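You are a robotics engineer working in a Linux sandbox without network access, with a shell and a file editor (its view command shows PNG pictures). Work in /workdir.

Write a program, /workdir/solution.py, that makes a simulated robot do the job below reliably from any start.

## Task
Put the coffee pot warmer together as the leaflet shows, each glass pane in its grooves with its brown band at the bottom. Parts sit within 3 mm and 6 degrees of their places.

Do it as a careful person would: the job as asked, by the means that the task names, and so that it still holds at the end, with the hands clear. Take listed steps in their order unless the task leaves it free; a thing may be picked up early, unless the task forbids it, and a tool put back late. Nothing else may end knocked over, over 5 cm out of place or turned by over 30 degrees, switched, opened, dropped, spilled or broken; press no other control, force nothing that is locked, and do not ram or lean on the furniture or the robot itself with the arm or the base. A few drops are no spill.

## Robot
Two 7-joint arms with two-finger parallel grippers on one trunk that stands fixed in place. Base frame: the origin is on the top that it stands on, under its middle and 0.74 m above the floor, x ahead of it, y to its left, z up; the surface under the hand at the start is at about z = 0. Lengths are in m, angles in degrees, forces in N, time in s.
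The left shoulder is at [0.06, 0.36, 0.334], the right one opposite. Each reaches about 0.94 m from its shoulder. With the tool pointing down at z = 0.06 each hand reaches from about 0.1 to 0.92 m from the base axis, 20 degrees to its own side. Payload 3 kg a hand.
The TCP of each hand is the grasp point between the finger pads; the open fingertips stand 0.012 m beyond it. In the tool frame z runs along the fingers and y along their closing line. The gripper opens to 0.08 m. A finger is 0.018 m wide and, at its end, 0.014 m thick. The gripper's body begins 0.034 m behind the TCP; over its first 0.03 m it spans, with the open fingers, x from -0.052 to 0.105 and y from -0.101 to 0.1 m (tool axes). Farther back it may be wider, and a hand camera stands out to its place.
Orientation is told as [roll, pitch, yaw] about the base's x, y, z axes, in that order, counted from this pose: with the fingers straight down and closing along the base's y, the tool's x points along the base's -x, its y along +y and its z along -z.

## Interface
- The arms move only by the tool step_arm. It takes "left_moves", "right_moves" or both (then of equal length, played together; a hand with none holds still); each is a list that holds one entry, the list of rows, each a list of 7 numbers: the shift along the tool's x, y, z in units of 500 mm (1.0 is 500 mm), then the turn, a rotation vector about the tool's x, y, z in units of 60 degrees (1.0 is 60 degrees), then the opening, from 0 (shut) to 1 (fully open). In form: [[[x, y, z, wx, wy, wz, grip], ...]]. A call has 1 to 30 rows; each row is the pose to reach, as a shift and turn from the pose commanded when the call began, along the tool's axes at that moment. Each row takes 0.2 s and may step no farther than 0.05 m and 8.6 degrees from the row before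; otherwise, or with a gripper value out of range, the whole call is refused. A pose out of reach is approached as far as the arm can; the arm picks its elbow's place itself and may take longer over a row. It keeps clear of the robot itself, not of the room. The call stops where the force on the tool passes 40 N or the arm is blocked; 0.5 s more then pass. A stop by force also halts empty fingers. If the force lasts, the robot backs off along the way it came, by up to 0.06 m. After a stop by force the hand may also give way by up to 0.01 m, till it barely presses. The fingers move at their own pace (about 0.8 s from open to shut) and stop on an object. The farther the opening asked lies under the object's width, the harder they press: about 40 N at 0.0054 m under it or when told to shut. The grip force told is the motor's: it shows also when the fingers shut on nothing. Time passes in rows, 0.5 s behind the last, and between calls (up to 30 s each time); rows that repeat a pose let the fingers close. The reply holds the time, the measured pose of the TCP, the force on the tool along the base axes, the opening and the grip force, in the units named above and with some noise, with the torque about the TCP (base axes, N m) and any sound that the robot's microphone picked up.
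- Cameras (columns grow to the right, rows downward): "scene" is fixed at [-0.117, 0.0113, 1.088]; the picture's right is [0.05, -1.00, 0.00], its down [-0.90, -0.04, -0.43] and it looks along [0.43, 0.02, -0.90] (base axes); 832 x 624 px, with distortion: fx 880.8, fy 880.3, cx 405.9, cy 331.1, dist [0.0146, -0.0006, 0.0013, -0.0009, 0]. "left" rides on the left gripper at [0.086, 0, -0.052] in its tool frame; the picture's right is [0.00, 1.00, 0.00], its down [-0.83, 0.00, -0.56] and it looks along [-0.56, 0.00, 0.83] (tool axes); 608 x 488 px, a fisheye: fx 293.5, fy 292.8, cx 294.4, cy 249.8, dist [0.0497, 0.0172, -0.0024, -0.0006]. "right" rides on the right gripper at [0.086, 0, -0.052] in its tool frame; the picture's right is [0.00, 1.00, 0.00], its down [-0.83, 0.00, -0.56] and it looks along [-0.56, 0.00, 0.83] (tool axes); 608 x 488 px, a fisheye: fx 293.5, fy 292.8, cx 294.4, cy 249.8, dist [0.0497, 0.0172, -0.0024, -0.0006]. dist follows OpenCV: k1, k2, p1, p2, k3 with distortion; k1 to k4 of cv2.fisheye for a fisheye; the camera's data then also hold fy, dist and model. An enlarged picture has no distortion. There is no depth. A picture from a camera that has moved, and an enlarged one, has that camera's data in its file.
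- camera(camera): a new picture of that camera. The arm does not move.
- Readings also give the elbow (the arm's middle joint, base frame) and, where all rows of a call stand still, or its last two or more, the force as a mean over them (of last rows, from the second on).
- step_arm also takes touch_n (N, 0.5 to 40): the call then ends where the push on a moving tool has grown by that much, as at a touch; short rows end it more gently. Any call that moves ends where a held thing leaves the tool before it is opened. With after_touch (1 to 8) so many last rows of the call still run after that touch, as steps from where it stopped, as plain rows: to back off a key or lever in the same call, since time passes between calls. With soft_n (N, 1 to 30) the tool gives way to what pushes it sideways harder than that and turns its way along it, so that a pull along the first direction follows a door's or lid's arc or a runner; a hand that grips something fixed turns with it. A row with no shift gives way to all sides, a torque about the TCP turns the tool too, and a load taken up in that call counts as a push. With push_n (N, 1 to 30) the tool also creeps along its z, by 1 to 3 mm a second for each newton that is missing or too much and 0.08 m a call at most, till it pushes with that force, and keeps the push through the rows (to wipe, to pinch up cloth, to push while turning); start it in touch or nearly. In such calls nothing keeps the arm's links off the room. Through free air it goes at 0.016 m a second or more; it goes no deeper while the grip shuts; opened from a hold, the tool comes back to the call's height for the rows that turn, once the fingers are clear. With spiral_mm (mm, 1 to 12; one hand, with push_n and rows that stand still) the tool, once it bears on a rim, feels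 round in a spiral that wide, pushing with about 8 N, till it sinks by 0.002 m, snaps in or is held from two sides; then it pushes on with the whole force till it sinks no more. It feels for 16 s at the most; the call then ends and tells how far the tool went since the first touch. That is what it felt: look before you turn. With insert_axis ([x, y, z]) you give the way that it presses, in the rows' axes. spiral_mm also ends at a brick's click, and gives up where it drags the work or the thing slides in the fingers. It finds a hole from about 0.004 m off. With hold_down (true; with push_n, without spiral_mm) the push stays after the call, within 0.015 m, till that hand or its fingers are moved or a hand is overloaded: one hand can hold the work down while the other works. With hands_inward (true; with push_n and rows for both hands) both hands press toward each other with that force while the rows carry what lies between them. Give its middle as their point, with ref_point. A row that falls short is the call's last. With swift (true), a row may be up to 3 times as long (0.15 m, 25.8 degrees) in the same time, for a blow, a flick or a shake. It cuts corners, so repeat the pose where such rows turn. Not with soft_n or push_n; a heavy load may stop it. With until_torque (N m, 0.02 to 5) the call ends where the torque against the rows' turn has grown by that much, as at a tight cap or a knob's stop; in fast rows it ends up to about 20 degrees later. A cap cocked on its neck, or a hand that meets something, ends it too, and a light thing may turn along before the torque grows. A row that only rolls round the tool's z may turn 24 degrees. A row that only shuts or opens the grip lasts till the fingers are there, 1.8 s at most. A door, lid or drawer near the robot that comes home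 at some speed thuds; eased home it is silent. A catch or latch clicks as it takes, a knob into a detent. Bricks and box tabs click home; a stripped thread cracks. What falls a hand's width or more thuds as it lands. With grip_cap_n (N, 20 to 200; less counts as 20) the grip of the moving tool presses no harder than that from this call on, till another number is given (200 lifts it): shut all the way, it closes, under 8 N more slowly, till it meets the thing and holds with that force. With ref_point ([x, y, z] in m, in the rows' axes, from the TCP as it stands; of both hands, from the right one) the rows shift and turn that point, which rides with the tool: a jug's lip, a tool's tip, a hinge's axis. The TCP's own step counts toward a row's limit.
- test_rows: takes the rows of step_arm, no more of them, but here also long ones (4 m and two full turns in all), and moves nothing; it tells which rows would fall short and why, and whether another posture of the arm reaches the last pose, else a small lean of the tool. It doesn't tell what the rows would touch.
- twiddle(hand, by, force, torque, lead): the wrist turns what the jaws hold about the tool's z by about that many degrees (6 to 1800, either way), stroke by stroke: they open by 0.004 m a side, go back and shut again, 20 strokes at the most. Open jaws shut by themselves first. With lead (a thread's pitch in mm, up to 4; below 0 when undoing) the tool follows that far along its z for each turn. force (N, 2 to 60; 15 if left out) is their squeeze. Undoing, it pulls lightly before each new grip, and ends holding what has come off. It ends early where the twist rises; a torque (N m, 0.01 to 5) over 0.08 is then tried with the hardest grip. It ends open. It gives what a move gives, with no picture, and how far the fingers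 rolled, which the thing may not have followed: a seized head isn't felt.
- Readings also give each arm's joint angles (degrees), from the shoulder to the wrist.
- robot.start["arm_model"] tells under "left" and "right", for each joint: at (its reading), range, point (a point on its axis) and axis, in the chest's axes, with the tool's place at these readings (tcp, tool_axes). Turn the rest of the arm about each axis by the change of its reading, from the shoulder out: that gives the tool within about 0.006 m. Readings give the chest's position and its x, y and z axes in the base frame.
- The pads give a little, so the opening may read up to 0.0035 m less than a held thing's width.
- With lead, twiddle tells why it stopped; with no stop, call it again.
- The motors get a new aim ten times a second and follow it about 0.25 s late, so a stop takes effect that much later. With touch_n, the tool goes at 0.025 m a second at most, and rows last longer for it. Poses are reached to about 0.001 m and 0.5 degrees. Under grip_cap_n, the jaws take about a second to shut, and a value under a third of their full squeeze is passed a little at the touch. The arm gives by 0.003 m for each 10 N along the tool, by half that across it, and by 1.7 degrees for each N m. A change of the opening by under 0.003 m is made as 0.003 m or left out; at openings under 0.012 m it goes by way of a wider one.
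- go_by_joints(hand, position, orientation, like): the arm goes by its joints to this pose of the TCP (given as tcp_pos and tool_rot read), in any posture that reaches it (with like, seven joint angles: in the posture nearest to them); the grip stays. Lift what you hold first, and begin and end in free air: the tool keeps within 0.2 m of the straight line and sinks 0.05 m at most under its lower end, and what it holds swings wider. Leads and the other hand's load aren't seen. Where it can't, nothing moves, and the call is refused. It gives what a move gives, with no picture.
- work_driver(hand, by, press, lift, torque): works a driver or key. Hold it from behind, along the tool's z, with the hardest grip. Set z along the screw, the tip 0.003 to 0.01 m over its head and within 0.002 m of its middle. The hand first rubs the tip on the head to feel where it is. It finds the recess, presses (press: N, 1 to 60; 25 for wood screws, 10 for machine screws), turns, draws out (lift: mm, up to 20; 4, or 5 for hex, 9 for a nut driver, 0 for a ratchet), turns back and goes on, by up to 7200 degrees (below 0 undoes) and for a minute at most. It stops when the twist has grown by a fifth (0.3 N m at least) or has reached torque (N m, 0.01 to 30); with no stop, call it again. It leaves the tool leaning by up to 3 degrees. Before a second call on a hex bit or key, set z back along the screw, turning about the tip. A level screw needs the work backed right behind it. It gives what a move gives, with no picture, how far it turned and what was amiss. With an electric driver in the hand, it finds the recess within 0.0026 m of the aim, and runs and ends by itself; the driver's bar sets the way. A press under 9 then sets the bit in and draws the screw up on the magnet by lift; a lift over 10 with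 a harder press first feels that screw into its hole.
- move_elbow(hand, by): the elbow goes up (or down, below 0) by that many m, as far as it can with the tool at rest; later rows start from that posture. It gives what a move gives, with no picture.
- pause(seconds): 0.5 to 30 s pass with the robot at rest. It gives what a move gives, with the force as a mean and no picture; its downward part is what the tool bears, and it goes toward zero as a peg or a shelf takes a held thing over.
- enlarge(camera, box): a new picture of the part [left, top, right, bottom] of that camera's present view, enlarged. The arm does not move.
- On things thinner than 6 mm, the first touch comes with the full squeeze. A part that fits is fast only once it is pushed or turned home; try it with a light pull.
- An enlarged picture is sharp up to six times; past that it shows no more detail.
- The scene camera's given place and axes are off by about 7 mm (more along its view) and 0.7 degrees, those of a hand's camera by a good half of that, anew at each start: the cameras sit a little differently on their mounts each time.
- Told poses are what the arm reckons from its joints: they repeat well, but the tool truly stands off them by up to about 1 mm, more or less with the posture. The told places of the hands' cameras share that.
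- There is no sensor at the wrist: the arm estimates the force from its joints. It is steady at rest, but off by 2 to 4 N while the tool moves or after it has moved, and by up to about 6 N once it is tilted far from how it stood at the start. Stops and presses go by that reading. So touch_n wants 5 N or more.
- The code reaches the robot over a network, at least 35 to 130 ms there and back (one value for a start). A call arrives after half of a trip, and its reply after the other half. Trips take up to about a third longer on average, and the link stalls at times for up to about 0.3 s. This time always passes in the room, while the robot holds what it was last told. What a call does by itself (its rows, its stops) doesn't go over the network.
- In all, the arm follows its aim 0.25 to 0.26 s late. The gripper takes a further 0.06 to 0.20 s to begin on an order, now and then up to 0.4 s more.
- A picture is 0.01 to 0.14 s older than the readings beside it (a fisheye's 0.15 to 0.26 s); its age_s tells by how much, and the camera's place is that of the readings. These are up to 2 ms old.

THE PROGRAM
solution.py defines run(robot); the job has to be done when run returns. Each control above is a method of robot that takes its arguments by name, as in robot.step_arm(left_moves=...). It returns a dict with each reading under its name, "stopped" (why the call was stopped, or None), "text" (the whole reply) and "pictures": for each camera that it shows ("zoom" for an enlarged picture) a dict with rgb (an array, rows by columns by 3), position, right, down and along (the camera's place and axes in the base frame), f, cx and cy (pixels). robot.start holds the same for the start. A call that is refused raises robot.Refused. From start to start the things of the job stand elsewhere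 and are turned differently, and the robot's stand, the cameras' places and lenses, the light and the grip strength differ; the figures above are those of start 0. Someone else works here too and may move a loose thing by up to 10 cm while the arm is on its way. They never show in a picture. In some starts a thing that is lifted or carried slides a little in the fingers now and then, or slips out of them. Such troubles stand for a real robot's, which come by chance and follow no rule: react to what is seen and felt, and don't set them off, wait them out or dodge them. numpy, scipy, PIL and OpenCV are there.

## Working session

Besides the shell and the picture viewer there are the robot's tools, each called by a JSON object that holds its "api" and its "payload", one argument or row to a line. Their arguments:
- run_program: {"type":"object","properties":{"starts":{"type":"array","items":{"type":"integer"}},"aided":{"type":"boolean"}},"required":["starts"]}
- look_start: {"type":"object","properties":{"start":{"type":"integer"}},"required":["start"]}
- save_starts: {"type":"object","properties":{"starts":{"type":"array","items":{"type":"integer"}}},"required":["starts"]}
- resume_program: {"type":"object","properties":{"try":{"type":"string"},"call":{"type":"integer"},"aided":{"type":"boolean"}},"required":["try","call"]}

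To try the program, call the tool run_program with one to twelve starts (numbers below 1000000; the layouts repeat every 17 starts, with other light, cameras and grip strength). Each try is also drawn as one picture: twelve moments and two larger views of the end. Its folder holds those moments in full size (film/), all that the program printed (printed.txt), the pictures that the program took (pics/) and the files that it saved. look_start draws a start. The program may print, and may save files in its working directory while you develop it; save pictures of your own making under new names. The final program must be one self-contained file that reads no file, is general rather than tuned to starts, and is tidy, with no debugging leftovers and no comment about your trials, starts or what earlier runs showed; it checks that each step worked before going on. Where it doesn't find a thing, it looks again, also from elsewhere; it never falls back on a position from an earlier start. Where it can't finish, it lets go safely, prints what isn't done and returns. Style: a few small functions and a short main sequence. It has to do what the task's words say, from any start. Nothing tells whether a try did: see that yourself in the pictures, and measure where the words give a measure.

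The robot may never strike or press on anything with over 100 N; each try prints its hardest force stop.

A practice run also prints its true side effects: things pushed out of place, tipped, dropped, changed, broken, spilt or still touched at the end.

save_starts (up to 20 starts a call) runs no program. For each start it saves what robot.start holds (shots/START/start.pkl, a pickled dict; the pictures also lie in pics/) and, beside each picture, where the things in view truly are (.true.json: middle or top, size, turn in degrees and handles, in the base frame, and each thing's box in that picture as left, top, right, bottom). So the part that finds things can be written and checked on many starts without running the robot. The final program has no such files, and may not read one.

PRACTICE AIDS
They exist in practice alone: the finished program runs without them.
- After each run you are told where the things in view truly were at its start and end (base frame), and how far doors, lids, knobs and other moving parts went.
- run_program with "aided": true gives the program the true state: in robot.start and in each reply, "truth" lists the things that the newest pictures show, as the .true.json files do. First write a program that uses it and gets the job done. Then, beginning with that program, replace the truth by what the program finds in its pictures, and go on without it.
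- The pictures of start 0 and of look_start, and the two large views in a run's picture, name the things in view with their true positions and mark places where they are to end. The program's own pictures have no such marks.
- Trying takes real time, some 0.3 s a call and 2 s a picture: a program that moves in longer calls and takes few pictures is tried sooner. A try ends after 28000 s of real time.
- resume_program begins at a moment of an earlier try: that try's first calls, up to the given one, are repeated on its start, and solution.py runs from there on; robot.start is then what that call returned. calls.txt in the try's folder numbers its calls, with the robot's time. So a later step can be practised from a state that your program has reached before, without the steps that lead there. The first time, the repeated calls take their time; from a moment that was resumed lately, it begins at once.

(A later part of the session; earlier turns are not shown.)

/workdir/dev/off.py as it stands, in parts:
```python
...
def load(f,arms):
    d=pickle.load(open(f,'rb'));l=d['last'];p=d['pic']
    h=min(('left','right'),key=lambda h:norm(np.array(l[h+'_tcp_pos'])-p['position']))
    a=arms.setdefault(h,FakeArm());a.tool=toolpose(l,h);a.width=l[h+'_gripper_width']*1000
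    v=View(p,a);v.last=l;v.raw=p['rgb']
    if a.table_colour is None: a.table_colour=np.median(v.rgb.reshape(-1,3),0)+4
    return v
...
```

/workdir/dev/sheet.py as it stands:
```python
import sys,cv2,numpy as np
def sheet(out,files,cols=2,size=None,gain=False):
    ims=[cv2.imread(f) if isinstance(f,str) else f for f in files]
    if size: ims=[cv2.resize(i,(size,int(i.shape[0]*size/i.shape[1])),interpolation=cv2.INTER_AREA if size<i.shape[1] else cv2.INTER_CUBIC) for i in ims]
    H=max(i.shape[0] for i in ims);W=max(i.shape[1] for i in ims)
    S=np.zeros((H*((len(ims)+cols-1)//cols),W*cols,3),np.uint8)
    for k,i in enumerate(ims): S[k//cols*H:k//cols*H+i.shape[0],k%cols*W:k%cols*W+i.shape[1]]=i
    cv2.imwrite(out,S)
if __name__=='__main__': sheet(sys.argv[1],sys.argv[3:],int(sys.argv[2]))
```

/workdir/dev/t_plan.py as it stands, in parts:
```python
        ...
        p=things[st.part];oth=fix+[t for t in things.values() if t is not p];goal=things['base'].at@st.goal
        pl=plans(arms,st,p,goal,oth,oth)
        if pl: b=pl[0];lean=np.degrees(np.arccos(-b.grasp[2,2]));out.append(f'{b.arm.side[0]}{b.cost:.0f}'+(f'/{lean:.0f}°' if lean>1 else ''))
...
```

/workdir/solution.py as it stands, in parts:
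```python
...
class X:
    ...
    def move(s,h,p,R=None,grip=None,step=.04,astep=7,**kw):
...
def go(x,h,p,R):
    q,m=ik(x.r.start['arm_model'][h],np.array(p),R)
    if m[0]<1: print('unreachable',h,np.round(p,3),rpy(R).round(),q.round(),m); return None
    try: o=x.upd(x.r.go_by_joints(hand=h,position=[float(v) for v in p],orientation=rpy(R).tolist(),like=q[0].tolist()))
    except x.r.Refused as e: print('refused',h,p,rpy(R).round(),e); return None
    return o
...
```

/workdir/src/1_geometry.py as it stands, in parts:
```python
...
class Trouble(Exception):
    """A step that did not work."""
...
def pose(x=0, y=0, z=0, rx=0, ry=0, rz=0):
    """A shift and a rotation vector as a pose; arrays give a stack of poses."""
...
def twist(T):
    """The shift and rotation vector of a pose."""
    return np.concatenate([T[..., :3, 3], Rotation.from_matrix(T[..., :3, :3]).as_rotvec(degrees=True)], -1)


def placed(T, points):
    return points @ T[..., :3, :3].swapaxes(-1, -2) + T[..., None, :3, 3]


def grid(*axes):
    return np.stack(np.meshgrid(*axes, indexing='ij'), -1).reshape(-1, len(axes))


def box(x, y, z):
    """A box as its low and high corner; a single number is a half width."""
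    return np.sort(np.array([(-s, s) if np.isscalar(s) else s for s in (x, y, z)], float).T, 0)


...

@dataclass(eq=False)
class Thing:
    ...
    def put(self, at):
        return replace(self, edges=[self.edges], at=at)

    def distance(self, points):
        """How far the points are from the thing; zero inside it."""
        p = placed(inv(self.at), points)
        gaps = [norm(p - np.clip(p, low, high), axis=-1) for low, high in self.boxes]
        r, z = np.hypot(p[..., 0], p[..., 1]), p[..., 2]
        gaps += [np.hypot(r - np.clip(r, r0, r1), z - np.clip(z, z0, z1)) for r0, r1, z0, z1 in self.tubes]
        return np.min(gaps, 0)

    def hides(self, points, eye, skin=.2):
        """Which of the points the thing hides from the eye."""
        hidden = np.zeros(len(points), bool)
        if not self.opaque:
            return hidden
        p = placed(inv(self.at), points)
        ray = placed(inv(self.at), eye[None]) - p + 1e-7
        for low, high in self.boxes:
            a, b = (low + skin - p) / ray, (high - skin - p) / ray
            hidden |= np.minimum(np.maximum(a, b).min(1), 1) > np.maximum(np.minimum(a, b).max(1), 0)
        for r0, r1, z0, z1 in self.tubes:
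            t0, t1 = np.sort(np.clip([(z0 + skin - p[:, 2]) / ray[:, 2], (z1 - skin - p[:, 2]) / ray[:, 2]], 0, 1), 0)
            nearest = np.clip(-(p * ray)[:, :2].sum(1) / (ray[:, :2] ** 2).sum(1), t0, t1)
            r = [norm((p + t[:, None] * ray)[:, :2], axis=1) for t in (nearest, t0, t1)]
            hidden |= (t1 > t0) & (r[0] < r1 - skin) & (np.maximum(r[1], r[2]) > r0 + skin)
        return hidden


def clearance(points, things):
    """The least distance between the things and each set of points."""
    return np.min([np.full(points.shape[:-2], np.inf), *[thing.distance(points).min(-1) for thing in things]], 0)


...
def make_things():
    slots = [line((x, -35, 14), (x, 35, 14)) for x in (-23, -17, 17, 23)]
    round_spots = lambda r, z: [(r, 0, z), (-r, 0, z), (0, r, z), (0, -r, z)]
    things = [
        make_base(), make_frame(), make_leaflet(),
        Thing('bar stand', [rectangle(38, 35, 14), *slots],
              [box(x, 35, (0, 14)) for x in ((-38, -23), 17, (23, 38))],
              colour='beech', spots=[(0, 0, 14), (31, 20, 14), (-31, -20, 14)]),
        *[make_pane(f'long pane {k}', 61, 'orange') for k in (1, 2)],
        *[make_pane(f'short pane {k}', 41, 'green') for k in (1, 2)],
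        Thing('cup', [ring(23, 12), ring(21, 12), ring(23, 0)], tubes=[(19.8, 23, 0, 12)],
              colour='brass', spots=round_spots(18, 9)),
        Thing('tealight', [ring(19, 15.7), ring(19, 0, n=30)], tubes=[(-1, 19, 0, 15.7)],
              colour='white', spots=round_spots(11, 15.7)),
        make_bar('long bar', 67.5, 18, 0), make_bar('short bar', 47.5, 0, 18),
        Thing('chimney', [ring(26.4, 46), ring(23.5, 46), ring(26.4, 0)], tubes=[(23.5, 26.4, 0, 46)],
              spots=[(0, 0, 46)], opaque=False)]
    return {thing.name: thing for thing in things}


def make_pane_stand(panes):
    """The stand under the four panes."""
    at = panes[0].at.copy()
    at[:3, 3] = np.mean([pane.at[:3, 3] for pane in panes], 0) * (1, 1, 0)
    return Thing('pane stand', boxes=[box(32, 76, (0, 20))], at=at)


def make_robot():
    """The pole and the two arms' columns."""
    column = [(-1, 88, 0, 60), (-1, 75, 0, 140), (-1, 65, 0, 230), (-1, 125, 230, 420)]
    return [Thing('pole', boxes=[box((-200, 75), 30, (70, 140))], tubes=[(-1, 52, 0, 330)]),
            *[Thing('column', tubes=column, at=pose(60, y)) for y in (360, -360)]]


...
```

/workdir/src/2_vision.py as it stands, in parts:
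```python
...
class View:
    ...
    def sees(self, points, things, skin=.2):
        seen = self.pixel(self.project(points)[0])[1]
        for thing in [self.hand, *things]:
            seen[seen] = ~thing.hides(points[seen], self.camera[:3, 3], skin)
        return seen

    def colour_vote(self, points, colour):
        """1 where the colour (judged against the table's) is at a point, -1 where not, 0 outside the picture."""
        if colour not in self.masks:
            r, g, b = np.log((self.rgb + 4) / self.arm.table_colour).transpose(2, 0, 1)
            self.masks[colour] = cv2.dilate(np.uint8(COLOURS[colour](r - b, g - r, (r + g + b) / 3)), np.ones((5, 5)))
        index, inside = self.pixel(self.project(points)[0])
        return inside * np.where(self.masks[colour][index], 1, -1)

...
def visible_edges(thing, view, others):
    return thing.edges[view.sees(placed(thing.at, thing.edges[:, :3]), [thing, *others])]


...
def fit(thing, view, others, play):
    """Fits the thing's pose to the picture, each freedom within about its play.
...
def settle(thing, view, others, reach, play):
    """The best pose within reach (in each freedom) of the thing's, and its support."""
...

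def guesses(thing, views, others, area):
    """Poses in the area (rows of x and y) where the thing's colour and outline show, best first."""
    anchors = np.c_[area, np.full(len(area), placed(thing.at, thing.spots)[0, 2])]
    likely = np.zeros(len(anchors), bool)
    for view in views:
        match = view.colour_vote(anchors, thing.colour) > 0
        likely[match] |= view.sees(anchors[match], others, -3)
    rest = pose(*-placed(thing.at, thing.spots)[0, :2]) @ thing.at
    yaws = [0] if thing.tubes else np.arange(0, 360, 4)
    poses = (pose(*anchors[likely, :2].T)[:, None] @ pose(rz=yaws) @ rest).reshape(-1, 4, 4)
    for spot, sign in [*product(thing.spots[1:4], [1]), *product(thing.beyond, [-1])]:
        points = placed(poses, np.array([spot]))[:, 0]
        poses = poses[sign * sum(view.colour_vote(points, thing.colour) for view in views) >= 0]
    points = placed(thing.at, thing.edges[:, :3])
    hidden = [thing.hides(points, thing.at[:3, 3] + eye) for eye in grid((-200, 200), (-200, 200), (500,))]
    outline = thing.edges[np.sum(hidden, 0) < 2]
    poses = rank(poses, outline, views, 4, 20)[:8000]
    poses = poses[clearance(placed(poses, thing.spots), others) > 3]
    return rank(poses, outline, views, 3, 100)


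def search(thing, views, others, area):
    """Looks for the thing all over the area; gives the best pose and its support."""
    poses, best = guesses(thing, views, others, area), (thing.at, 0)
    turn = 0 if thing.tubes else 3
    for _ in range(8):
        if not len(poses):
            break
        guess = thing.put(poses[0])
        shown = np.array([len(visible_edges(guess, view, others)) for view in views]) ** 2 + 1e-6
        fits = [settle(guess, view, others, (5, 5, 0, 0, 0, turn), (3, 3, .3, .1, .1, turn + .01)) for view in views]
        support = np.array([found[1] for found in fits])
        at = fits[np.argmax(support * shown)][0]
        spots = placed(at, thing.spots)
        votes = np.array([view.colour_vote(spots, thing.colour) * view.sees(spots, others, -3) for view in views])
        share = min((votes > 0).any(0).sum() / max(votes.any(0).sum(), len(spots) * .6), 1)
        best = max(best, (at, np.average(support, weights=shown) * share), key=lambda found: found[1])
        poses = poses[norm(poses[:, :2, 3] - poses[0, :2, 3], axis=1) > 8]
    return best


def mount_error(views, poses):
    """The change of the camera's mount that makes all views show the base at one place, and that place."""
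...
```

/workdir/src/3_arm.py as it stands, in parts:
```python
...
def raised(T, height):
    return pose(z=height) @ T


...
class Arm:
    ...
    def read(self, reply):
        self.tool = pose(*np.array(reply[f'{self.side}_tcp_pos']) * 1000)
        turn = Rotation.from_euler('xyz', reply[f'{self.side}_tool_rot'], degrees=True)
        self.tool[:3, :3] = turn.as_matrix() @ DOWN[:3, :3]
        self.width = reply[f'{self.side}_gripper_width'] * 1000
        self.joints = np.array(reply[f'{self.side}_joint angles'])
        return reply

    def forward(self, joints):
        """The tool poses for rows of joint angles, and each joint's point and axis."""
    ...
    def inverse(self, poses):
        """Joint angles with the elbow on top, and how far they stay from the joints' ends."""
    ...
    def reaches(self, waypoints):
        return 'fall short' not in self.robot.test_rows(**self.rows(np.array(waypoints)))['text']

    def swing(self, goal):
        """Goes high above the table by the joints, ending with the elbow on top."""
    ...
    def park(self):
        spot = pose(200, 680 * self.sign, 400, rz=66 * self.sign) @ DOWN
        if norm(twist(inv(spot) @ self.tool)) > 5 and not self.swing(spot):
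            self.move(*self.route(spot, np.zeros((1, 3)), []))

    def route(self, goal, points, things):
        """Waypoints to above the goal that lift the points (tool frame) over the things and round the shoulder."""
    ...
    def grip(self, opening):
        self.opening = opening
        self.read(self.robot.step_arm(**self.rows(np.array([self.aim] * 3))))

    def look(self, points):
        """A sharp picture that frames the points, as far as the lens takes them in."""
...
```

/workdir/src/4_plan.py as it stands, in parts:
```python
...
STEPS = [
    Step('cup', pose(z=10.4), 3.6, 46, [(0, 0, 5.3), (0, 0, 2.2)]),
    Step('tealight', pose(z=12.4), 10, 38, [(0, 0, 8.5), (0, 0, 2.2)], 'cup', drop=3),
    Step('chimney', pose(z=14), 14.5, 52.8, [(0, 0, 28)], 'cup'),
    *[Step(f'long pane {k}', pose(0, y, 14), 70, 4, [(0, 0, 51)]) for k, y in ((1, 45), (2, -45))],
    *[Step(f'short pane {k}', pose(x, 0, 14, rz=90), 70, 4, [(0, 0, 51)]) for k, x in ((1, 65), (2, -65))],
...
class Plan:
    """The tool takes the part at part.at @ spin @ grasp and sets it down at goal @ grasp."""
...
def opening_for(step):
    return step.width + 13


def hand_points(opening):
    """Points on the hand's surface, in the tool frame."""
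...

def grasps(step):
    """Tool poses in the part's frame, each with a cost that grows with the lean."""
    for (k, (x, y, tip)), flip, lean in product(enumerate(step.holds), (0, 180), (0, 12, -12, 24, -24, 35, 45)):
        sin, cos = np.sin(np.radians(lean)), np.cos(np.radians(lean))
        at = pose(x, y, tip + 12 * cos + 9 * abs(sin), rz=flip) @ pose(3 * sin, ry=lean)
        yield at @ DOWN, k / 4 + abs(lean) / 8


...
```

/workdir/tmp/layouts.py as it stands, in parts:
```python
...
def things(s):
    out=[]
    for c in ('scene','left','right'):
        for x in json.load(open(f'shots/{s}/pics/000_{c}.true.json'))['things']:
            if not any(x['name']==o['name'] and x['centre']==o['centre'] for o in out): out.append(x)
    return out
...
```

```bash
cd /workdir && python - <<'EOF'
s=open('src/4_plan.py').read()
a=s.index('def grasps(')
s=s[:a]+'''def grasps(step, flips):
    """Tool poses in the part's frame, and for each a cost that grows with the lean."""
    hold, flip, lean = grid(np.arange(len(step.holds)), flips, (0, 12, -12, 24, -24, 35, 45)).T
    (x, y, tip), sin, cos = np.array(step.holds)[hold].T, np.sin(np.radians(lean)), np.cos(np.radians(lean))
    tools = pose(x, y, tip + 12 * cos + 9 * abs(sin), rz=flip) @ pose(3 * sin, ry=lean) @ DOWN
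    return tools, hold / 2 + abs(lean) / 5


def strain(arms, tools, points, things):
    """For each arm and tool pose, a cost for nearness to things and to the joints' ends; inf if it won't do."""
    poses = tools.reshape(-1, 4, 4)
    margins = np.array([arm.inverse(np.r_[poses, raised(poses, 115)])[1].reshape(2, -1).min(0) for arm in arms])
    costs = np.where(margins > 3, 25 / np.clip(margins, 1, 30), np.inf)
    usable = np.isfinite(costs).any(0)
    for weight, least, group in ((15, 4, points[:, 2] < -30), (5, 1.2, points[:, 2] >= -30)):
        hand = placed(poses[usable], points[group])
        room = np.minimum(clearance(hand, things), 15) * (hand[..., 2].min(1) > least)
        costs[:, usable] += np.where(room > least, weight / (room + .1), np.inf)
    return costs.reshape(len(arms), *tools.shape[:-2])


def plans(arms, step, part, goal, things, things_then):
    """The ways to take the part among the things and to set it at the goal, best first."""
    spins = pose(rz=np.arange(0, 360, 15 if part.tubes else 180))
    tools, costs = grasps(step, (0,) if part.tubes else (0, 180))
    points = hand_points(opening_for(step))
    taking = strain(arms, part.at @ spins @ tools[:, None], points, things)
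    setting = strain(arms, raised(goal, step.drop) @ spins @ tools[:, None], points, things_then)
    costs = costs[:, None] + taking + setting.min(2, keepdims=True)
    found = [Plan(costs[a, g, s], arms[a], spins[s], tools[g], goal @ spins[setting[a, g].argmin()])
             for a, g, s in np.argwhere(np.isfinite(costs))]
    return sorted(found, key=lambda plan: plan.cost)


'''
open('src/4_plan.py','w').write(s)
s=open('src/1_geometry.py').read()
a=s.index('    def distance(');b=s.index('    def hides(')
s=s[:a]+'''    def distance(self, points):
        """How far the points are from the thing: zero inside it, and only roughly beyond 20 mm."""
        corners = np.vstack([*self.boxes, *[box(r1, r1, (z0, z1)) for _, r1, z0, z1 in self.tubes]])
        p = placed(inv(self.at), points.reshape(-1, 3))
        distance = norm(p - np.clip(p, corners.min(0), corners.max(0)), axis=1)
        p = p[distance < 20]
        r, z = np.hypot(p[:, 0], p[:, 1]), p[:, 2]
        gaps = [norm(p - np.clip(p, low, high), axis=1) for low, high in self.boxes]
        gaps += [np.hypot(r - np.clip(r, r0, r1), z - np.clip(z, z0, z1)) for r0, r1, z0, z1 in self.tubes]
        distance[distance < 20] = np.min(gaps, 0)
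        return distance.reshape(points.shape[:-1])

'''+s[b:]
open('src/1_geometry.py','w').write(s)
EOF
export OMP_NUM_THREADS=1 OPENBLAS_NUM_THREADS=1; python -m cProfile -s cumtime dev/t_plan.py 0 2>&1 | head -24 | cut -c1-130; python -c "
exec(open('dev/off.py').read());print(len(hand_points(50)))"
```

```text
0 r7 l7 r5 r5 l6 r6 r4 l4 l6 l5 10s
         1775591 function calls (1759357 primitive calls) in 11.244 seconds

   Ordered by: cumulative time

   ncalls  tottime  percall  cumtime  percall filename:lineno(function)
    518/1    0.011    0.000   11.248   11.248 {built-in method builtins.exec}
        1    0.002    0.002   11.248   11.248 t_plan.py:1(<module>)
       10    0.015    0.002   10.319    1.032 4_plan.py:72(plans)
       20    0.009    0.000   10.267    0.513 4_plan.py:59(strain)
       40    0.024    0.001    6.749    0.169 1_geometry.py:128(clearance)
      640    0.857    0.001    6.680    0.010 1_geometry.py:98(distance)
       40    0.223    0.006    3.380    0.084 3_arm.py:54(inverse)
       71    0.007    0.000    2.489    0.035 __init__.py:1(<module>)
     3378    0.568    0.000    2.439    0.001 _linalg.py:2623(norm)
     9149    2.089    0.000    2.089    0.000 {method 'reduce' of 'numpy.ufunc' objects}
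      800    0.394    0.000    1.793    0.002 3_arm.py:42(forward)
     6280    1.675    0.000    1.681    0.000 1_geometry.py:37(placed)
     4780    0.019    0.000    1.673    0.000 fromnumeric.py:2241(clip)
     5602    0.010    0.000    1.657    0.000 fromnumeric.py:51(_wrapfunc)
     4780    0.007    0.000    1.642    0.000 {method 'clip' of 'numpy.ndarray' objects}
     4780    1.635    0.000    1.635    0.000 _methods.py:98(_clip)
    12926    0.424    0.000    1.188    0.000 1_geometry.py:22(pose)
      800    0.246    0.000    0.899    0.001 1_geometry.py:32(twist)
1858
```

```bash
cd /workdir && python - <<'EOF'
s=open('src/4_plan.py').read()
s=s.replace("def grasps(step, flips):","def grasps(step, flips, leans):").replace("flips, (0, 12, -12, 24, -24, 35, 45)).T","flips, leans).T")
s=s.replace("def plans(arms, step, part, goal, things, things_then):","def plans(arms, step, part, goal, things, leans=(0, 12, -12)):").replace("(0, 180))\n    points","(0, 180), leans)\n    points").replace("points, things_then)","points, things)")
open('src/4_plan.py','w').write(s)
s=open('dev/t_plan.py').read()
s=s.replace("oth,oth)","oth)")
open('dev/t_plan.py','w').write(s)
s=open('src/2_vision.py').read()
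a=s.index("        spots = placed(at, thing.spots)\n");b=s.index("        best = max(best")
s=s[:a]+"        share = colour_share(thing.put(at), views, others)\n"+s[b:]
s=s.replace('''def guesses(''','''def colour_share(thing, views, others):
    """The share of the thing's spots that show its colour."""
    spots = placed(thing.at, thing.spots)
    votes = np.array([view.colour_vote(spots, thing.colour) * view.sees(spots, others, -3) for view in views])
    return min((votes > 0).any(0).sum() / max(votes.any(0).sum(), len(spots) * .5), 1)


def guesses(''')
open('src/2_vision.py','w').write(s)
s=open('src/1_geometry.py').read()
s=s.replace('''    def distance(self, points):''','''    def points(self):
        return placed(self.at, self.edges[:, :3])

    def distance(self, points):''')
open('src/1_geometry.py','w').write(s)
s=open('src/2_vision.py').read()
s=s.replace("placed(thing.at, thing.edges[:, :3])","thing.points()")
open('src/2_vision.py','w').write(s)
EOF
cat > src/5_job.py <<'EOF'
# ------------------------------------------------------------------ the job

TABLE = grid(np.arange(-20, 620, 3.), np.arange(-620, 570, 3.))
STATIONS = [(310, 390), (310, 130), (310, -130), (310, -390)]
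SPARE_STATIONS = [(240, 0), (400, -230), (400, 230), (340, -500), (340, 480)]
FOUND = .42
NUDGES = [(0, 0), (0, 0), (.4, .4), (-.4, -.4), (.4, -.4), (-.4, .4), (0, .8), (0, -.8), (.8, 0), (-.8, 0)]


def level(at, z):
    """The pose stood upright at that height."""
    return pose(*at[:2, 3], z, rz=np.degrees(np.arctan2(at[1, 0], at[0, 0])))


class Bench:
    """What is known about the things on the table, and the looks that keep it fresh."""

    def __init__(self, robot):
        self.arms = [Arm(robot, side) for side in ('left', 'right')]
        self.fixtures, self.shapes = make_robot(), make_things()
        self.things, self.fitted, self.calibrated = {}, {}, False

    def others(self, *skipped):
        return self.fixtures + [thing for thing in self.things.values() if thing not in skipped]

    def use(self, arm):
        for other in self.arms:
            if other is not arm:
                other.park()

    def overlook(self, x, y):
        arm = self.arms[0 if y > 200 else 1]
        self.use(arm)
        arm.opening = 80
        arm.move(raised(arm.aim, max(200 - arm.aim[2, 3], 0)))
        arm.swing(pose(x + 44, y, 350, ry=34) @ DOWN)
        return arm.look(grid((x - 270, x + 270), (y - 270, y + 270), (0,)))

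    def survey(self):
        """Finds all that is not yet fitted, looking from further places while something is missing."""
        self.things = {name: thing for name, thing in self.things.items() if name == 'pane stand'}
        views = [self.overlook(*spot) for spot in STATIONS]
        for spot in [*SPARE_STATIONS, None]:
            for name in self.shapes:
                if name not in self.things and (name == 'base' or 'base' in self.things):
                    self.find(name, views)
            missing = [name for name in self.shapes if name not in self.things]
            if not missing or spot is None:
                return missing
            views.append(self.overlook(*spot))

    def find(self, name, views):
        thing, area = self.shapes[name], TABLE
        if name == 'leaflet':
            area = area[(area[:, 0] > 380) & (abs(area[:, 1]) < 400)]
        others = [other for other in self.others() if 'pane' not in name or other.name != 'pane stand']
        at, support = search(thing.put(pose(z=6 * ('pane' in name))), views, others, area)
        if support < FOUND:
            return
        stand = self.things.get('bar stand')
        if 'bar' in name and stand and clearance(placed(at, thing.spots), [stand]) < 7:
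            at, _ = search(thing.put(pose(z=7)), views, self.others(stand), area[norm(area - at[:2, 3], axis=1) < 40])
        self.relocate(thing, at)
        panes = [thing for name, thing in self.things.items() if 'pane' in name]
        if len(panes) == 4 and 'pane stand' not in self.things:
            self.things['pane stand'] = make_pane_stand(panes)
        if not self.calibrated:
            self.calibrated = all([self.calibrate(arm, thing) for arm in self.arms[::-1]])

    def relocate(self, thing, at):
        """Notes the thing's new pose; the base and what is fitted on it move as one."""
        thing.at, self.things[thing.name] = at, thing
        if thing.name in self.fitted or thing.name == 'base':
            base = at @ inv(self.fitted.get(thing.name, pose()))
            for name, on_base in [('base', pose()), *self.fitted.items()]:
                self.things[name] = self.shapes[name]
                self.things[name].at = base @ on_base

    def calibrate(self, arm, base):
        """Finds how the camera sits on the hand by looking at the base with the wrist turned."""
        self.use(arm)
        out, views = base.at[:2, 3] - arm.shoulder, []
        over = arm.shoulder + out * max(1, 380 / norm(out))
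        for turn in (-60, 20, 90, 160):
            if arm.swing(pose(*over, 240, rz=np.degrees(np.arctan2(out[1], out[0])) - arm.sign * turn) @ DOWN):
                views.append(arm.look(base.points()))
        for reach in ((15, 15, 12, 0, 0, 2), (3, 3, 3, 0, 0, 0)):
            fits = [(view, *settle(base, view, [], reach, (3, 3, 5, .5, .5, 2))) for view in views]
            fits = [(view, at) for view, at, support in fits if support > FOUND]
            if len(fits) < 2:
                raise Trouble('the base was not seen well enough to set up the cameras')
            error, base.at = mount_error(*zip(*fits))
            arm.mount = arm.mount @ error
        return True

    def track(self, thing, view, *held):
        """Refines the pose of a thing that stands where it was last seen; False if it does not."""
        others, turn = [*self.others(thing), *held], 0 if thing.tubes else 3
        at, support = settle(thing, view, others, (6, 6, 0, 0, 0, turn), (3, 3, .7, .1, .1, turn + .01))
        there = support * colour_share(thing.put(at), [view], others) > FOUND
        if there:
            self.relocate(thing, at)
        return there


class Job:
    """The moves of the assembly. Between `take` and `release` one arm holds `part` at `held` in its tool frame."""

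    def __init__(self, robot):
        self.bench = Bench(robot)
        self.arm = self.part = self.held = self.taken_at = None

    def goal(self, step):
        bench = self.bench
        if step.guide == 'base':
            return bench.things['base'].at @ step.goal
        nominal = next(other.goal for other in STEPS if other.part == step.guide)
        return bench.things[step.guide].at @ inv(nominal) @ step.goal

    def scene_at(self, step):
        """The things as they will stand when the step is due."""
        earlier = {other.part: other.goal for other in STEPS[:STEPS.index(step)]}
        return [thing.put(self.bench.things['base'].at @ earlier[thing.name]) if thing.name in earlier else thing
                for thing in self.bench.others() if thing.name != step.part]

    def direct_plans(self, step, part):
        return plans(self.bench.arms, step, part, self.bench.things['base'].at @ step.goal, self.scene_at(step))

    def take(self, step, part, options):
        """Picks the part up by the first plan that the arm can follow, and gives that plan."""
        bench, points = self.bench, hand_points(opening_for(step))
        for plan in options[:30]:
            arm, grasp = plan.arm, plan.spin @ plan.grasp
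            bench.use(arm)
            way = arm.route(part.at @ grasp, points, bench.others())
            if arm.reaches([*way, part.at @ grasp]):
                break
        else:
            return None
        arm.opening = opening_for(step)
        above = part.edges[:, 2].max() + 24 - grasp[2, 3]
        if not arm.move(*way):
            raise Trouble(f'the hand did not get above the {part.name}')
        for height in (above, 0):
            if not bench.track(part, arm.look(part.points())):
                raise Trouble(f'the {part.name} is no longer where it was')
            if not arm.move(raised(part.at @ grasp, height), touch_n=12):
                raise Trouble(f'the hand was stopped on its way down to the {part.name}')
        arm.grip(0)
        if not -4.5 < arm.width - step.width < 2 or arm.width < .8:
            arm.grip(opening_for(step))
            raise Trouble(f'the fingers did not close on the {part.name}')
        self.arm, self.part, self.held, self.taken_at = arm, part, inv(plan.grasp), arm.aim
        del bench.things[part.name]
        self.bring(raised(arm.aim, 16), step=8)
        return plan

    def bring(self, *waypoints, **limits):
        """Moves the held part; False if it was stopped."""
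        width = self.arm.width
        arrived = self.arm.move(*waypoints, **limits)
        if self.arm.width < width * .5:
            part, self.part = self.part, None
            raise Trouble(f'the {part.name} slipped out of the fingers')
        return arrived

    def carry(self, goal):
        points = np.r_[hand_points(self.arm.width), placed(self.held, self.part.edges[:, :3])]
        if not self.bring(*self.arm.route(goal @ inv(self.held), points, self.bench.others())):
            raise Trouble(f'the hand was stopped while it carried the {self.part.name}')

    def measure_hold(self, view):
        """Sees how the part sits in the fingers."""
        part, tool = self.part, self.arm.tool
        part.at = tool @ self.held
        at, support = settle(part, view, [], (3, 1, 3, 0, 3, 0), (2, 1, 1, .3, 1.5, .01 if part.tubes else .3))
        if support < FOUND:
            raise Trouble(f'the {part.name} is not seen in the fingers')
        part.at, self.held = at, inv(tool) @ at

    def sight(self, step):
        """One picture of the held part and of what takes it."""
        bench, arm = self.bench, self.arm
        mate = bench.things['frame' if step.guide == 'frame' else 'base']
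        view = arm.look(np.r_[mate.points(), placed(arm.tool @ self.held, self.part.edges[:, :3])])
        self.measure_hold(view)
        if not bench.track(mate, view, self.part):
            raise Trouble('the base is no longer where it was')

    def insert(self, step, spin):
        """Lowers the held part onto its seat, feeling at the entry whether it goes in."""
        arm = self.arm
        tool = lambda height: raised(self.goal(step), height) @ spin @ inv(self.held)
        lag = lambda: arm.tool[2, 3] - arm.aim[2, 3]
        self.sight(step)
        for nudge in NUDGES:
            self.bring(raised(tool(0), arm.aim[2, 3] - tool(0)[2, 3]) if nudge is NUDGES[0] else arm.aim)
            self.bring(tool(step.depth + 5), touch_n=12)
            self.sight(step)
            aside = pose(*nudge)
            self.bring(aside @ tool(step.depth + 1.5), step=2)
            self.bring(aside @ tool(step.depth - 2.5), step=1.5)
            if lag() < 1.2 and self.bring(aside @ tool(min(step.depth - 2.5, step.drop + 3)), touch_n=12, step=4):
                self.bring(aside @ tool(step.drop or -1), step=1.5)
                if arm.tool[2, 3] - tool(step.drop)[2, 3] < 1.5:
                    return
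            self.bring(aside @ tool(step.depth + 5), step=8)
        raise Trouble(f'the {step.part} does not go into its place')

    def release(self, step):
        """Opens the fingers, draws back and checks that the part stands where it was let go."""
        arm, part = self.arm, self.part
        arm.grip(opening_for(step))
        self.part = None
        arm.move(raised(arm.aim, 20), step=10)
        arm.move(raised(arm.aim, 30))
        return part

    def fit_part(self, step):
        bench = self.bench
        part = bench.things[step.part]
        plan = self.take(step, part, self.direct_plans(step, part))
        if plan is None:
            if not self.set_aside(step):
                raise Trouble(f'the {part.name} cannot be reached')
            raise Trouble(f'the {part.name} had to be set down again')
        spin = inv(bench.things['base'].at @ step.goal) @ plan.goal
        self.carry(self.goal(step) @ spin)
        self.insert(step, spin)
        self.release(step)
        goal = self.goal(step)
        view = self.arm.look(part.put(goal).points())
        turn = .01 if part.tubes else 1
        at, support = fit(part.put(goal), view, bench.others(), (1, 1, .5, .3, .3, turn))
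        on_base = level(inv(bench.things['base'].at) @ at, step.goal[2, 3])
        if support < FOUND or norm(at[:3, 3] - goal[:3, 3]) > 2.5:
            raise Trouble(f'the {part.name} is not seen in its place')
        bench.fitted[part.name] = on_base
        bench.relocate(bench.things['base'], bench.things['base'].at)

    def free_spots(self, part):
        """Poses on the table with room round them, the roomiest first."""
        base = self.bench.things['base'].at[:3, 3]
        spots = grid(np.arange(150, 480, 15), np.arange(-450, 460, 15), (10,))
        room = clearance(spots[:, None], self.bench.others(part))
        spots = spots[np.argsort(norm(spots - base, axis=1) / 8 - np.minimum(room, 120))]
        for _ in range(10):
            for yaw in (0,) if part.tubes else (0, 90, 45, -45):
                at = pose(*spots[0, :2], rz=yaw)
                if clearance(part.put(at).points(), self.bench.others(part)) > 30:
                    yield at
            spots = spots[norm(spots - spots[0], axis=1) > 60]

    def set_aside(self, step):
        """Moves a part from where it cannot be taken to its place to a spot from where it can."""
        bench = self.bench
        part = bench.things[step.part]
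        for spot in self.free_spots(part):
            then = self.direct_plans(step, part.put(spot))
            if then and then[0].cost < 9:
                options = plans(bench.arms, step, part, spot, bench.others(part), (0, 12, -12, 24, -24, 35, 45))
                plan = self.take(step, part, options)
                if plan:
                    break
        else:
            return False
        self.carry(plan.goal)
        self.measure_hold(self.arm.look(placed(self.arm.tool @ self.held, part.edges[:, :3])))
        self.bring(raised(plan.goal, 6) @ inv(self.held), touch_n=12)
        self.bring(raised(plan.goal, -.5) @ inv(self.held), step=1.5)
        bench.relocate(self.release(step), spot)
        if not bench.track(part, self.arm.look(part.points())):
            raise Trouble(f'the {part.name} is not seen where it was set down')
        return True

    def put_back(self):
        """Lets go of a held part where it was taken from."""
        if self.part:
            self.carry(self.taken_at @ self.held)
            self.arm.move(self.taken_at, touch_n=10, step=4)
            self.release(next(step for step in STEPS if step.part == self.part.name))

    def assemble(self):
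        bench = self.bench
        missing = bench.survey()
        todo = [step for step in STEPS if step.part not in bench.fitted]
        if 'base' in missing or todo[0].part in missing:
            raise Trouble(f'not found: {", ".join(missing)}')
        awkward = [step for step in todo if step.part not in missing and 'pane' not in step.part
                   and not self.direct_plans(step, bench.things[step.part])]
        for step in todo:
            awkward = [later for later in awkward if not self.set_aside(later)]
            if step.part in missing:
                raise Trouble(f'not found: {step.part}')
            self.fit_part(step)


def run(robot):
    job = Job(robot)
    for arm in job.bench.arms:
        arm.move(raised(arm.aim, 370 - arm.aim[2, 3]))
    for _ in range(3):
        try:
            job.assemble()
            break
        except Trouble as trouble:
            print(trouble)
            job.put_back()
    job.bench.use(None)
    left = [step.part for step in STEPS if step.part not in job.bench.fitted]
    print(f'Not done: {", ".join(left)}' if left else 'The warmer is put together.')
EOF
sed -i 's/^@dataclass$/@dataclass(eq=False)/' src/4_plan.py
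cat > dev/debug_tail.py <<'EOF'


# ---- debugging (dev only)
import pickle as _pk, time as _tm, traceback as _tb
np.set_printoptions(suppress=True, linewidth=200, precision=2)
_L = open('log.txt', 'w', buffering=1); _N = [0]; _S = {'truth': None, 'time': 0, 'calls': 0}
def _log(*a): print(f"[{_S['time']:.0f}s c{_S['calls']}]", *a, file=_L)
class _Rob:
    def __init__(s, r): s._r, s.start, s.Refused = r, r.start, r.Refused
    def __getattr__(s, n):
        def f(**k):
            _S['calls'] += 1
            try: o = getattr(s._r, n)(**k)
            except s._r.Refused as e: _log('REFUSED', n, str(e)[:150]); raise
            _S['time'] = o.get('time', _S['time']); _S['last'] = o
            if o.get('truth'): _S['truth'] = o['truth']
            if o.get('stopped'): _log('STOP', n, o['stopped'], '|', [l for l in o['text'].split('\n') if 'sound' in l or 'heard' in l])
            elif any(w in o['text'] for w in ('sound', 'heard', 'thud', 'click')): _log('SOUND', [l for l in o['text'].split('\n') if any(w in l for w in ('sound', 'heard', 'thud', 'click'))])
            if n == 'test_rows' and 'fall short' in o['text']: _log('test:', o['text'][:170].replace('\n', ' '))
            return o
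        return f
_look = Arm.look
def _look2(self, points):
    v = _look(self, points); _N[0] += 1; v.n = _N[0]; o = _S['last']
    _pk.dump({'pic': o['pictures']['zoom'], 'last': {k: x for k, x in o.items() if k != 'pictures'}, 'mount': self.mount, 'table': self.table_colour, 'side': self.side, 'tool': self.tool, 'width': self.width}, open(f'v{v.n:03d}.pkl', 'wb'))
    return v
Arm.look = _look2
_KEY = {'base': 'warmer base', 'frame': 'crown', 'leaflet': 'leaflet', 'bar stand': 'bar stand', 'long pane': 'orange', 'short pane': 'green', 'cup': 'candle cup', 'tealight': 'tealight', 'long bar': 'long brass', 'short bar': 'short brass', 'chimney': 'chimney'}
def _err(t, at):
    c = [o for o in _S['truth'] or [] if _KEY[t.name.rstrip(' 12')] in o['name']]
    if not c: return ''
    mid = placed(at, np.array([[0, 0, t.edges[:, 2].max() / 2]]))[0]
    o = min(c, key=lambda o: norm(np.array(o['centre']) * 1000 - mid))
    return f"err{(mid - np.array(o['centre']) * 1000).round(1)} tilt{o['tilt']}"
_F = []
def _wrap(name):
    f = globals()[name]
    def g(thing, view, others, *a):
        _S['depth'] = _S.get('depth', 0) + 1
        try: at, s = f(thing, view, others, *a)
        finally: _S['depth'] -= 1
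        if _S['depth'] == 0:
            v = view[-1] if isinstance(view, list) else view
            _log(f'  v{v.n} {name} {thing.name} {s:.2f} d{twist(inv(thing.at) @ at)}' if name != 'search' else f'  search {thing.name} {s:.2f} at{twist(at)[[0, 1, 2, 5]]}', _err(thing, at))
            if name != 'search': _F.append((v.n, thing.name, thing.at.copy(), at, s, [(o.name, o.at.copy()) for o in others], v.arm.mount, a)); _pk.dump(_F, open('fits.pkl', 'wb'))
        return at, s
    globals()[name] = g
for _n in ('settle', 'fit', 'search'): _wrap(_n)
def _trace(cls, name, show):
    f = getattr(cls, name)
    def g(self, *a, **k):
        r = f(self, *a, **k); m = show(self, r, *a, **k)
        if m: _log(m)
        return r
    setattr(cls, name, g)
_trace(Arm, 'grip', lambda s, r, o: f"grip {s.side} {o} -> {s.width:.1f} F{_S['last'][s.side + '_grasp_force']} at{s.tool[:3, 3]}")
_trace(Arm, 'move', lambda s, r, *w, **k: (not r or k.get('step', 40) < 5) and f"    move {r} z{s.aim[2, 3]:.1f} off{s.tool[:3, 3] - s.aim[:3, 3]} goal{s.tool[:3, 3] - w[-1][:3, 3] if not r else ''} F{_S['last'][s.side + '_contact_force']} w{s.width:.1f}" + ('' if r else f' q{s.joints}'))
_trace(Bench, 'calibrate', lambda s, r, arm, b: f'mount {arm.side} {twist(arm.mount)}')
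_trace(Job, 'take', lambda s, r, st, p, o: f"TOOK {p.name} {r and (r.arm.side, round(r.cost, 1), o.index(r), twist(r.grasp @ DOWN))}")
_trace(Job, 'fit_part', lambda s, r, st: f"FITTED {st.part} {twist(inv(st.goal) @ s.bench.fitted[st.part])}")
_ti = Trouble.__init__
def _ti2(self, *a): _log('TROUBLE', *a); _ti(self, *a)
Trouble.__init__ = _ti2
_run = run
def run(robot):
    t0 = _tm.time()
    try: _run(_Rob(robot))
    except Exception: _log(_tb.format_exc()); raise
    finally: _log(f'real {_tm.time() - t0:.0f}s cpu {_tm.process_time():.0f}s')
EOF
cat > dev/build.sh <<'EOF'
#!/bin/sh
# usage: build.sh [final]
cd /workdir; if [ "$1" = final ]; then cat src/[0-9]_*.py > solution.py; else cat src/[0-9]_*.py dev/debug_tail.py > solution.py; fi; python -m py_compile solution.py && wc -l solution.py
EOF
chmod +x dev/build.sh; dev/build.sh
export OMP_NUM_THREADS=1 OPENBLAS_NUM_THREADS=1; (python dev/t_plan.py 0 1 2 3 4 5 6 7 8 > tmp/o1 2>&1 &  python dev/t_plan.py 9 10 11 12 13 14 15 16 > tmp/o2 2>&1; wait); cat tmp/o1 tmp/o2
python - <<'EOF'
exec(open('/workdir/dev/off.py').read())
class R: pass
r=R();r.start=pickle.load(open(f'/workdir/shots/0/start.pkl','rb'));arms=[Arm(r,'left'),Arm(r,'right')]
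for x,y in STATIONS+SPARE_STATIONS: print(x,y,*arms[0 if y>200 else 1].inverse(pose(x + 44, y, 350, ry=34) @ DOWN))
print(twist(arms[0].eye), twist(inv(arms[0].tool)@arms[0].forward(arms[0].joints[None])[0][0]))
EOF
```

```text
1042 solution.py
0 r7 l7 r5 r5 l6 r6 r4 l4 l6 l5 5s
1 l7 l6 CHIMNEY r5 r6 r6 r4 l4 LONG BAR l6 4s
2 r7 r6 r5 r5 l5 r6 r4 l4 LONG BAR l5 4s
3 l7 r7 r5 l5 l5 l5 r5 l6 LONG BAR l5 5s
4 CUP l6 r7 l5 l5 l5 l5 l6 l6 SHORT BAR 4s
5 r7 l8/12° r5 l5 l5 l5 r4 l4 LONG BAR l6 4s
6 r10/12° r6 l5 r5 r5 r5 r4 r5 r4 r6 4s
7 r7 r8/12° r8/12° r5 r5 r5 r4 r4 r4 r5 5s
8 r9 l7 l5 l5 l5 l5 l4 l5 LONG BAR SHORT BAR 4s
9 r12/12° l7 r9/12° l6 l5 l7 l5 l4 LONG BAR SHORT BAR 5s
10 r7 TEALIGHT r5 r5 l5 r6 r4 l4 l5 SHORT BAR 5s
11 r8 l9/12° r5 l5 l5 l6 r5 l5 l5 l5 5s
12 r8 l6 r5 l5 l5 l5 r4 l4 l7 SHORT BAR 5s
13 l11/12° l6 l8/12° l5 l5 l5 l4 r9 LONG BAR SHORT BAR 4s
14 r11/12° TEALIGHT r8/12° l6 l5 l7 r5 l4 l6 l8/12° 4s
15 l8 r6 CHIMNEY r5 r5 r5 r4 r5 LONG BAR l5 4s
16 l8 r6 r4 r5 r5 r5 r4 l4 l7 l5 4s
310 390 [[ -4.1  -22.57   0.   137.46  -2.32  99.03  -3.77]] [36.54]
310 130 [[49.92 16.59  0.   93.95 25.37 92.65 45.85]] [55.95]
310 -130 [[ 29.07 -12.39   0.   128.44  15.82  94.3   25.97]] [45.56]
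310 -390 [[ -4.11 -22.57   0.   137.45  -2.32  99.04  -3.77]] [36.55]
240 0 [[ 46.77  -8.38   0.   125.21  24.07  88.14  40.59]] [48.79]
400 -230 [[ 14.37  -4.15   0.   118.87   8.08  98.36  13.19]] [55.13]
400 230 [[ 14.38  -4.14   0.   118.86   8.07  98.35  13.18]] [55.14]
340 -500 [[-17.43 -13.66   0.   129.27  -9.71  97.05 -15.79]] [44.73]
340 480 [[-15.04 -14.62   0.   130.17  -8.42  97.44 -13.66]] [43.83]
[ 85.9    0.3  -51.9  -26.81 -26.85  87.07] [ 0.52 -0.1  -0.11 -0.01  0.01  0.1 ]
```

```bash
cd /workdir && ls && wc -l src/* dev/*
```

```text
__pycache__
dev
pics
runs
shots
solution.py
src
start0
tmp
  232 src/1_geometry.py
  199 src/2_vision.py
  147 src/3_arm.py
   84 src/4_plan.py
  311 src/5_job.py
    3 dev/build.sh
   69 dev/debug_tail.py
   72 dev/geo.py
   12 dev/m1.py
   40 dev/m2.py
   39 dev/off.py
    9 dev/sheet.py
   13 dev/t_pane.py
   18 dev/t_plan.py
   21 dev/t_search.py
   67 dev/xlib.py
 1336 total
```

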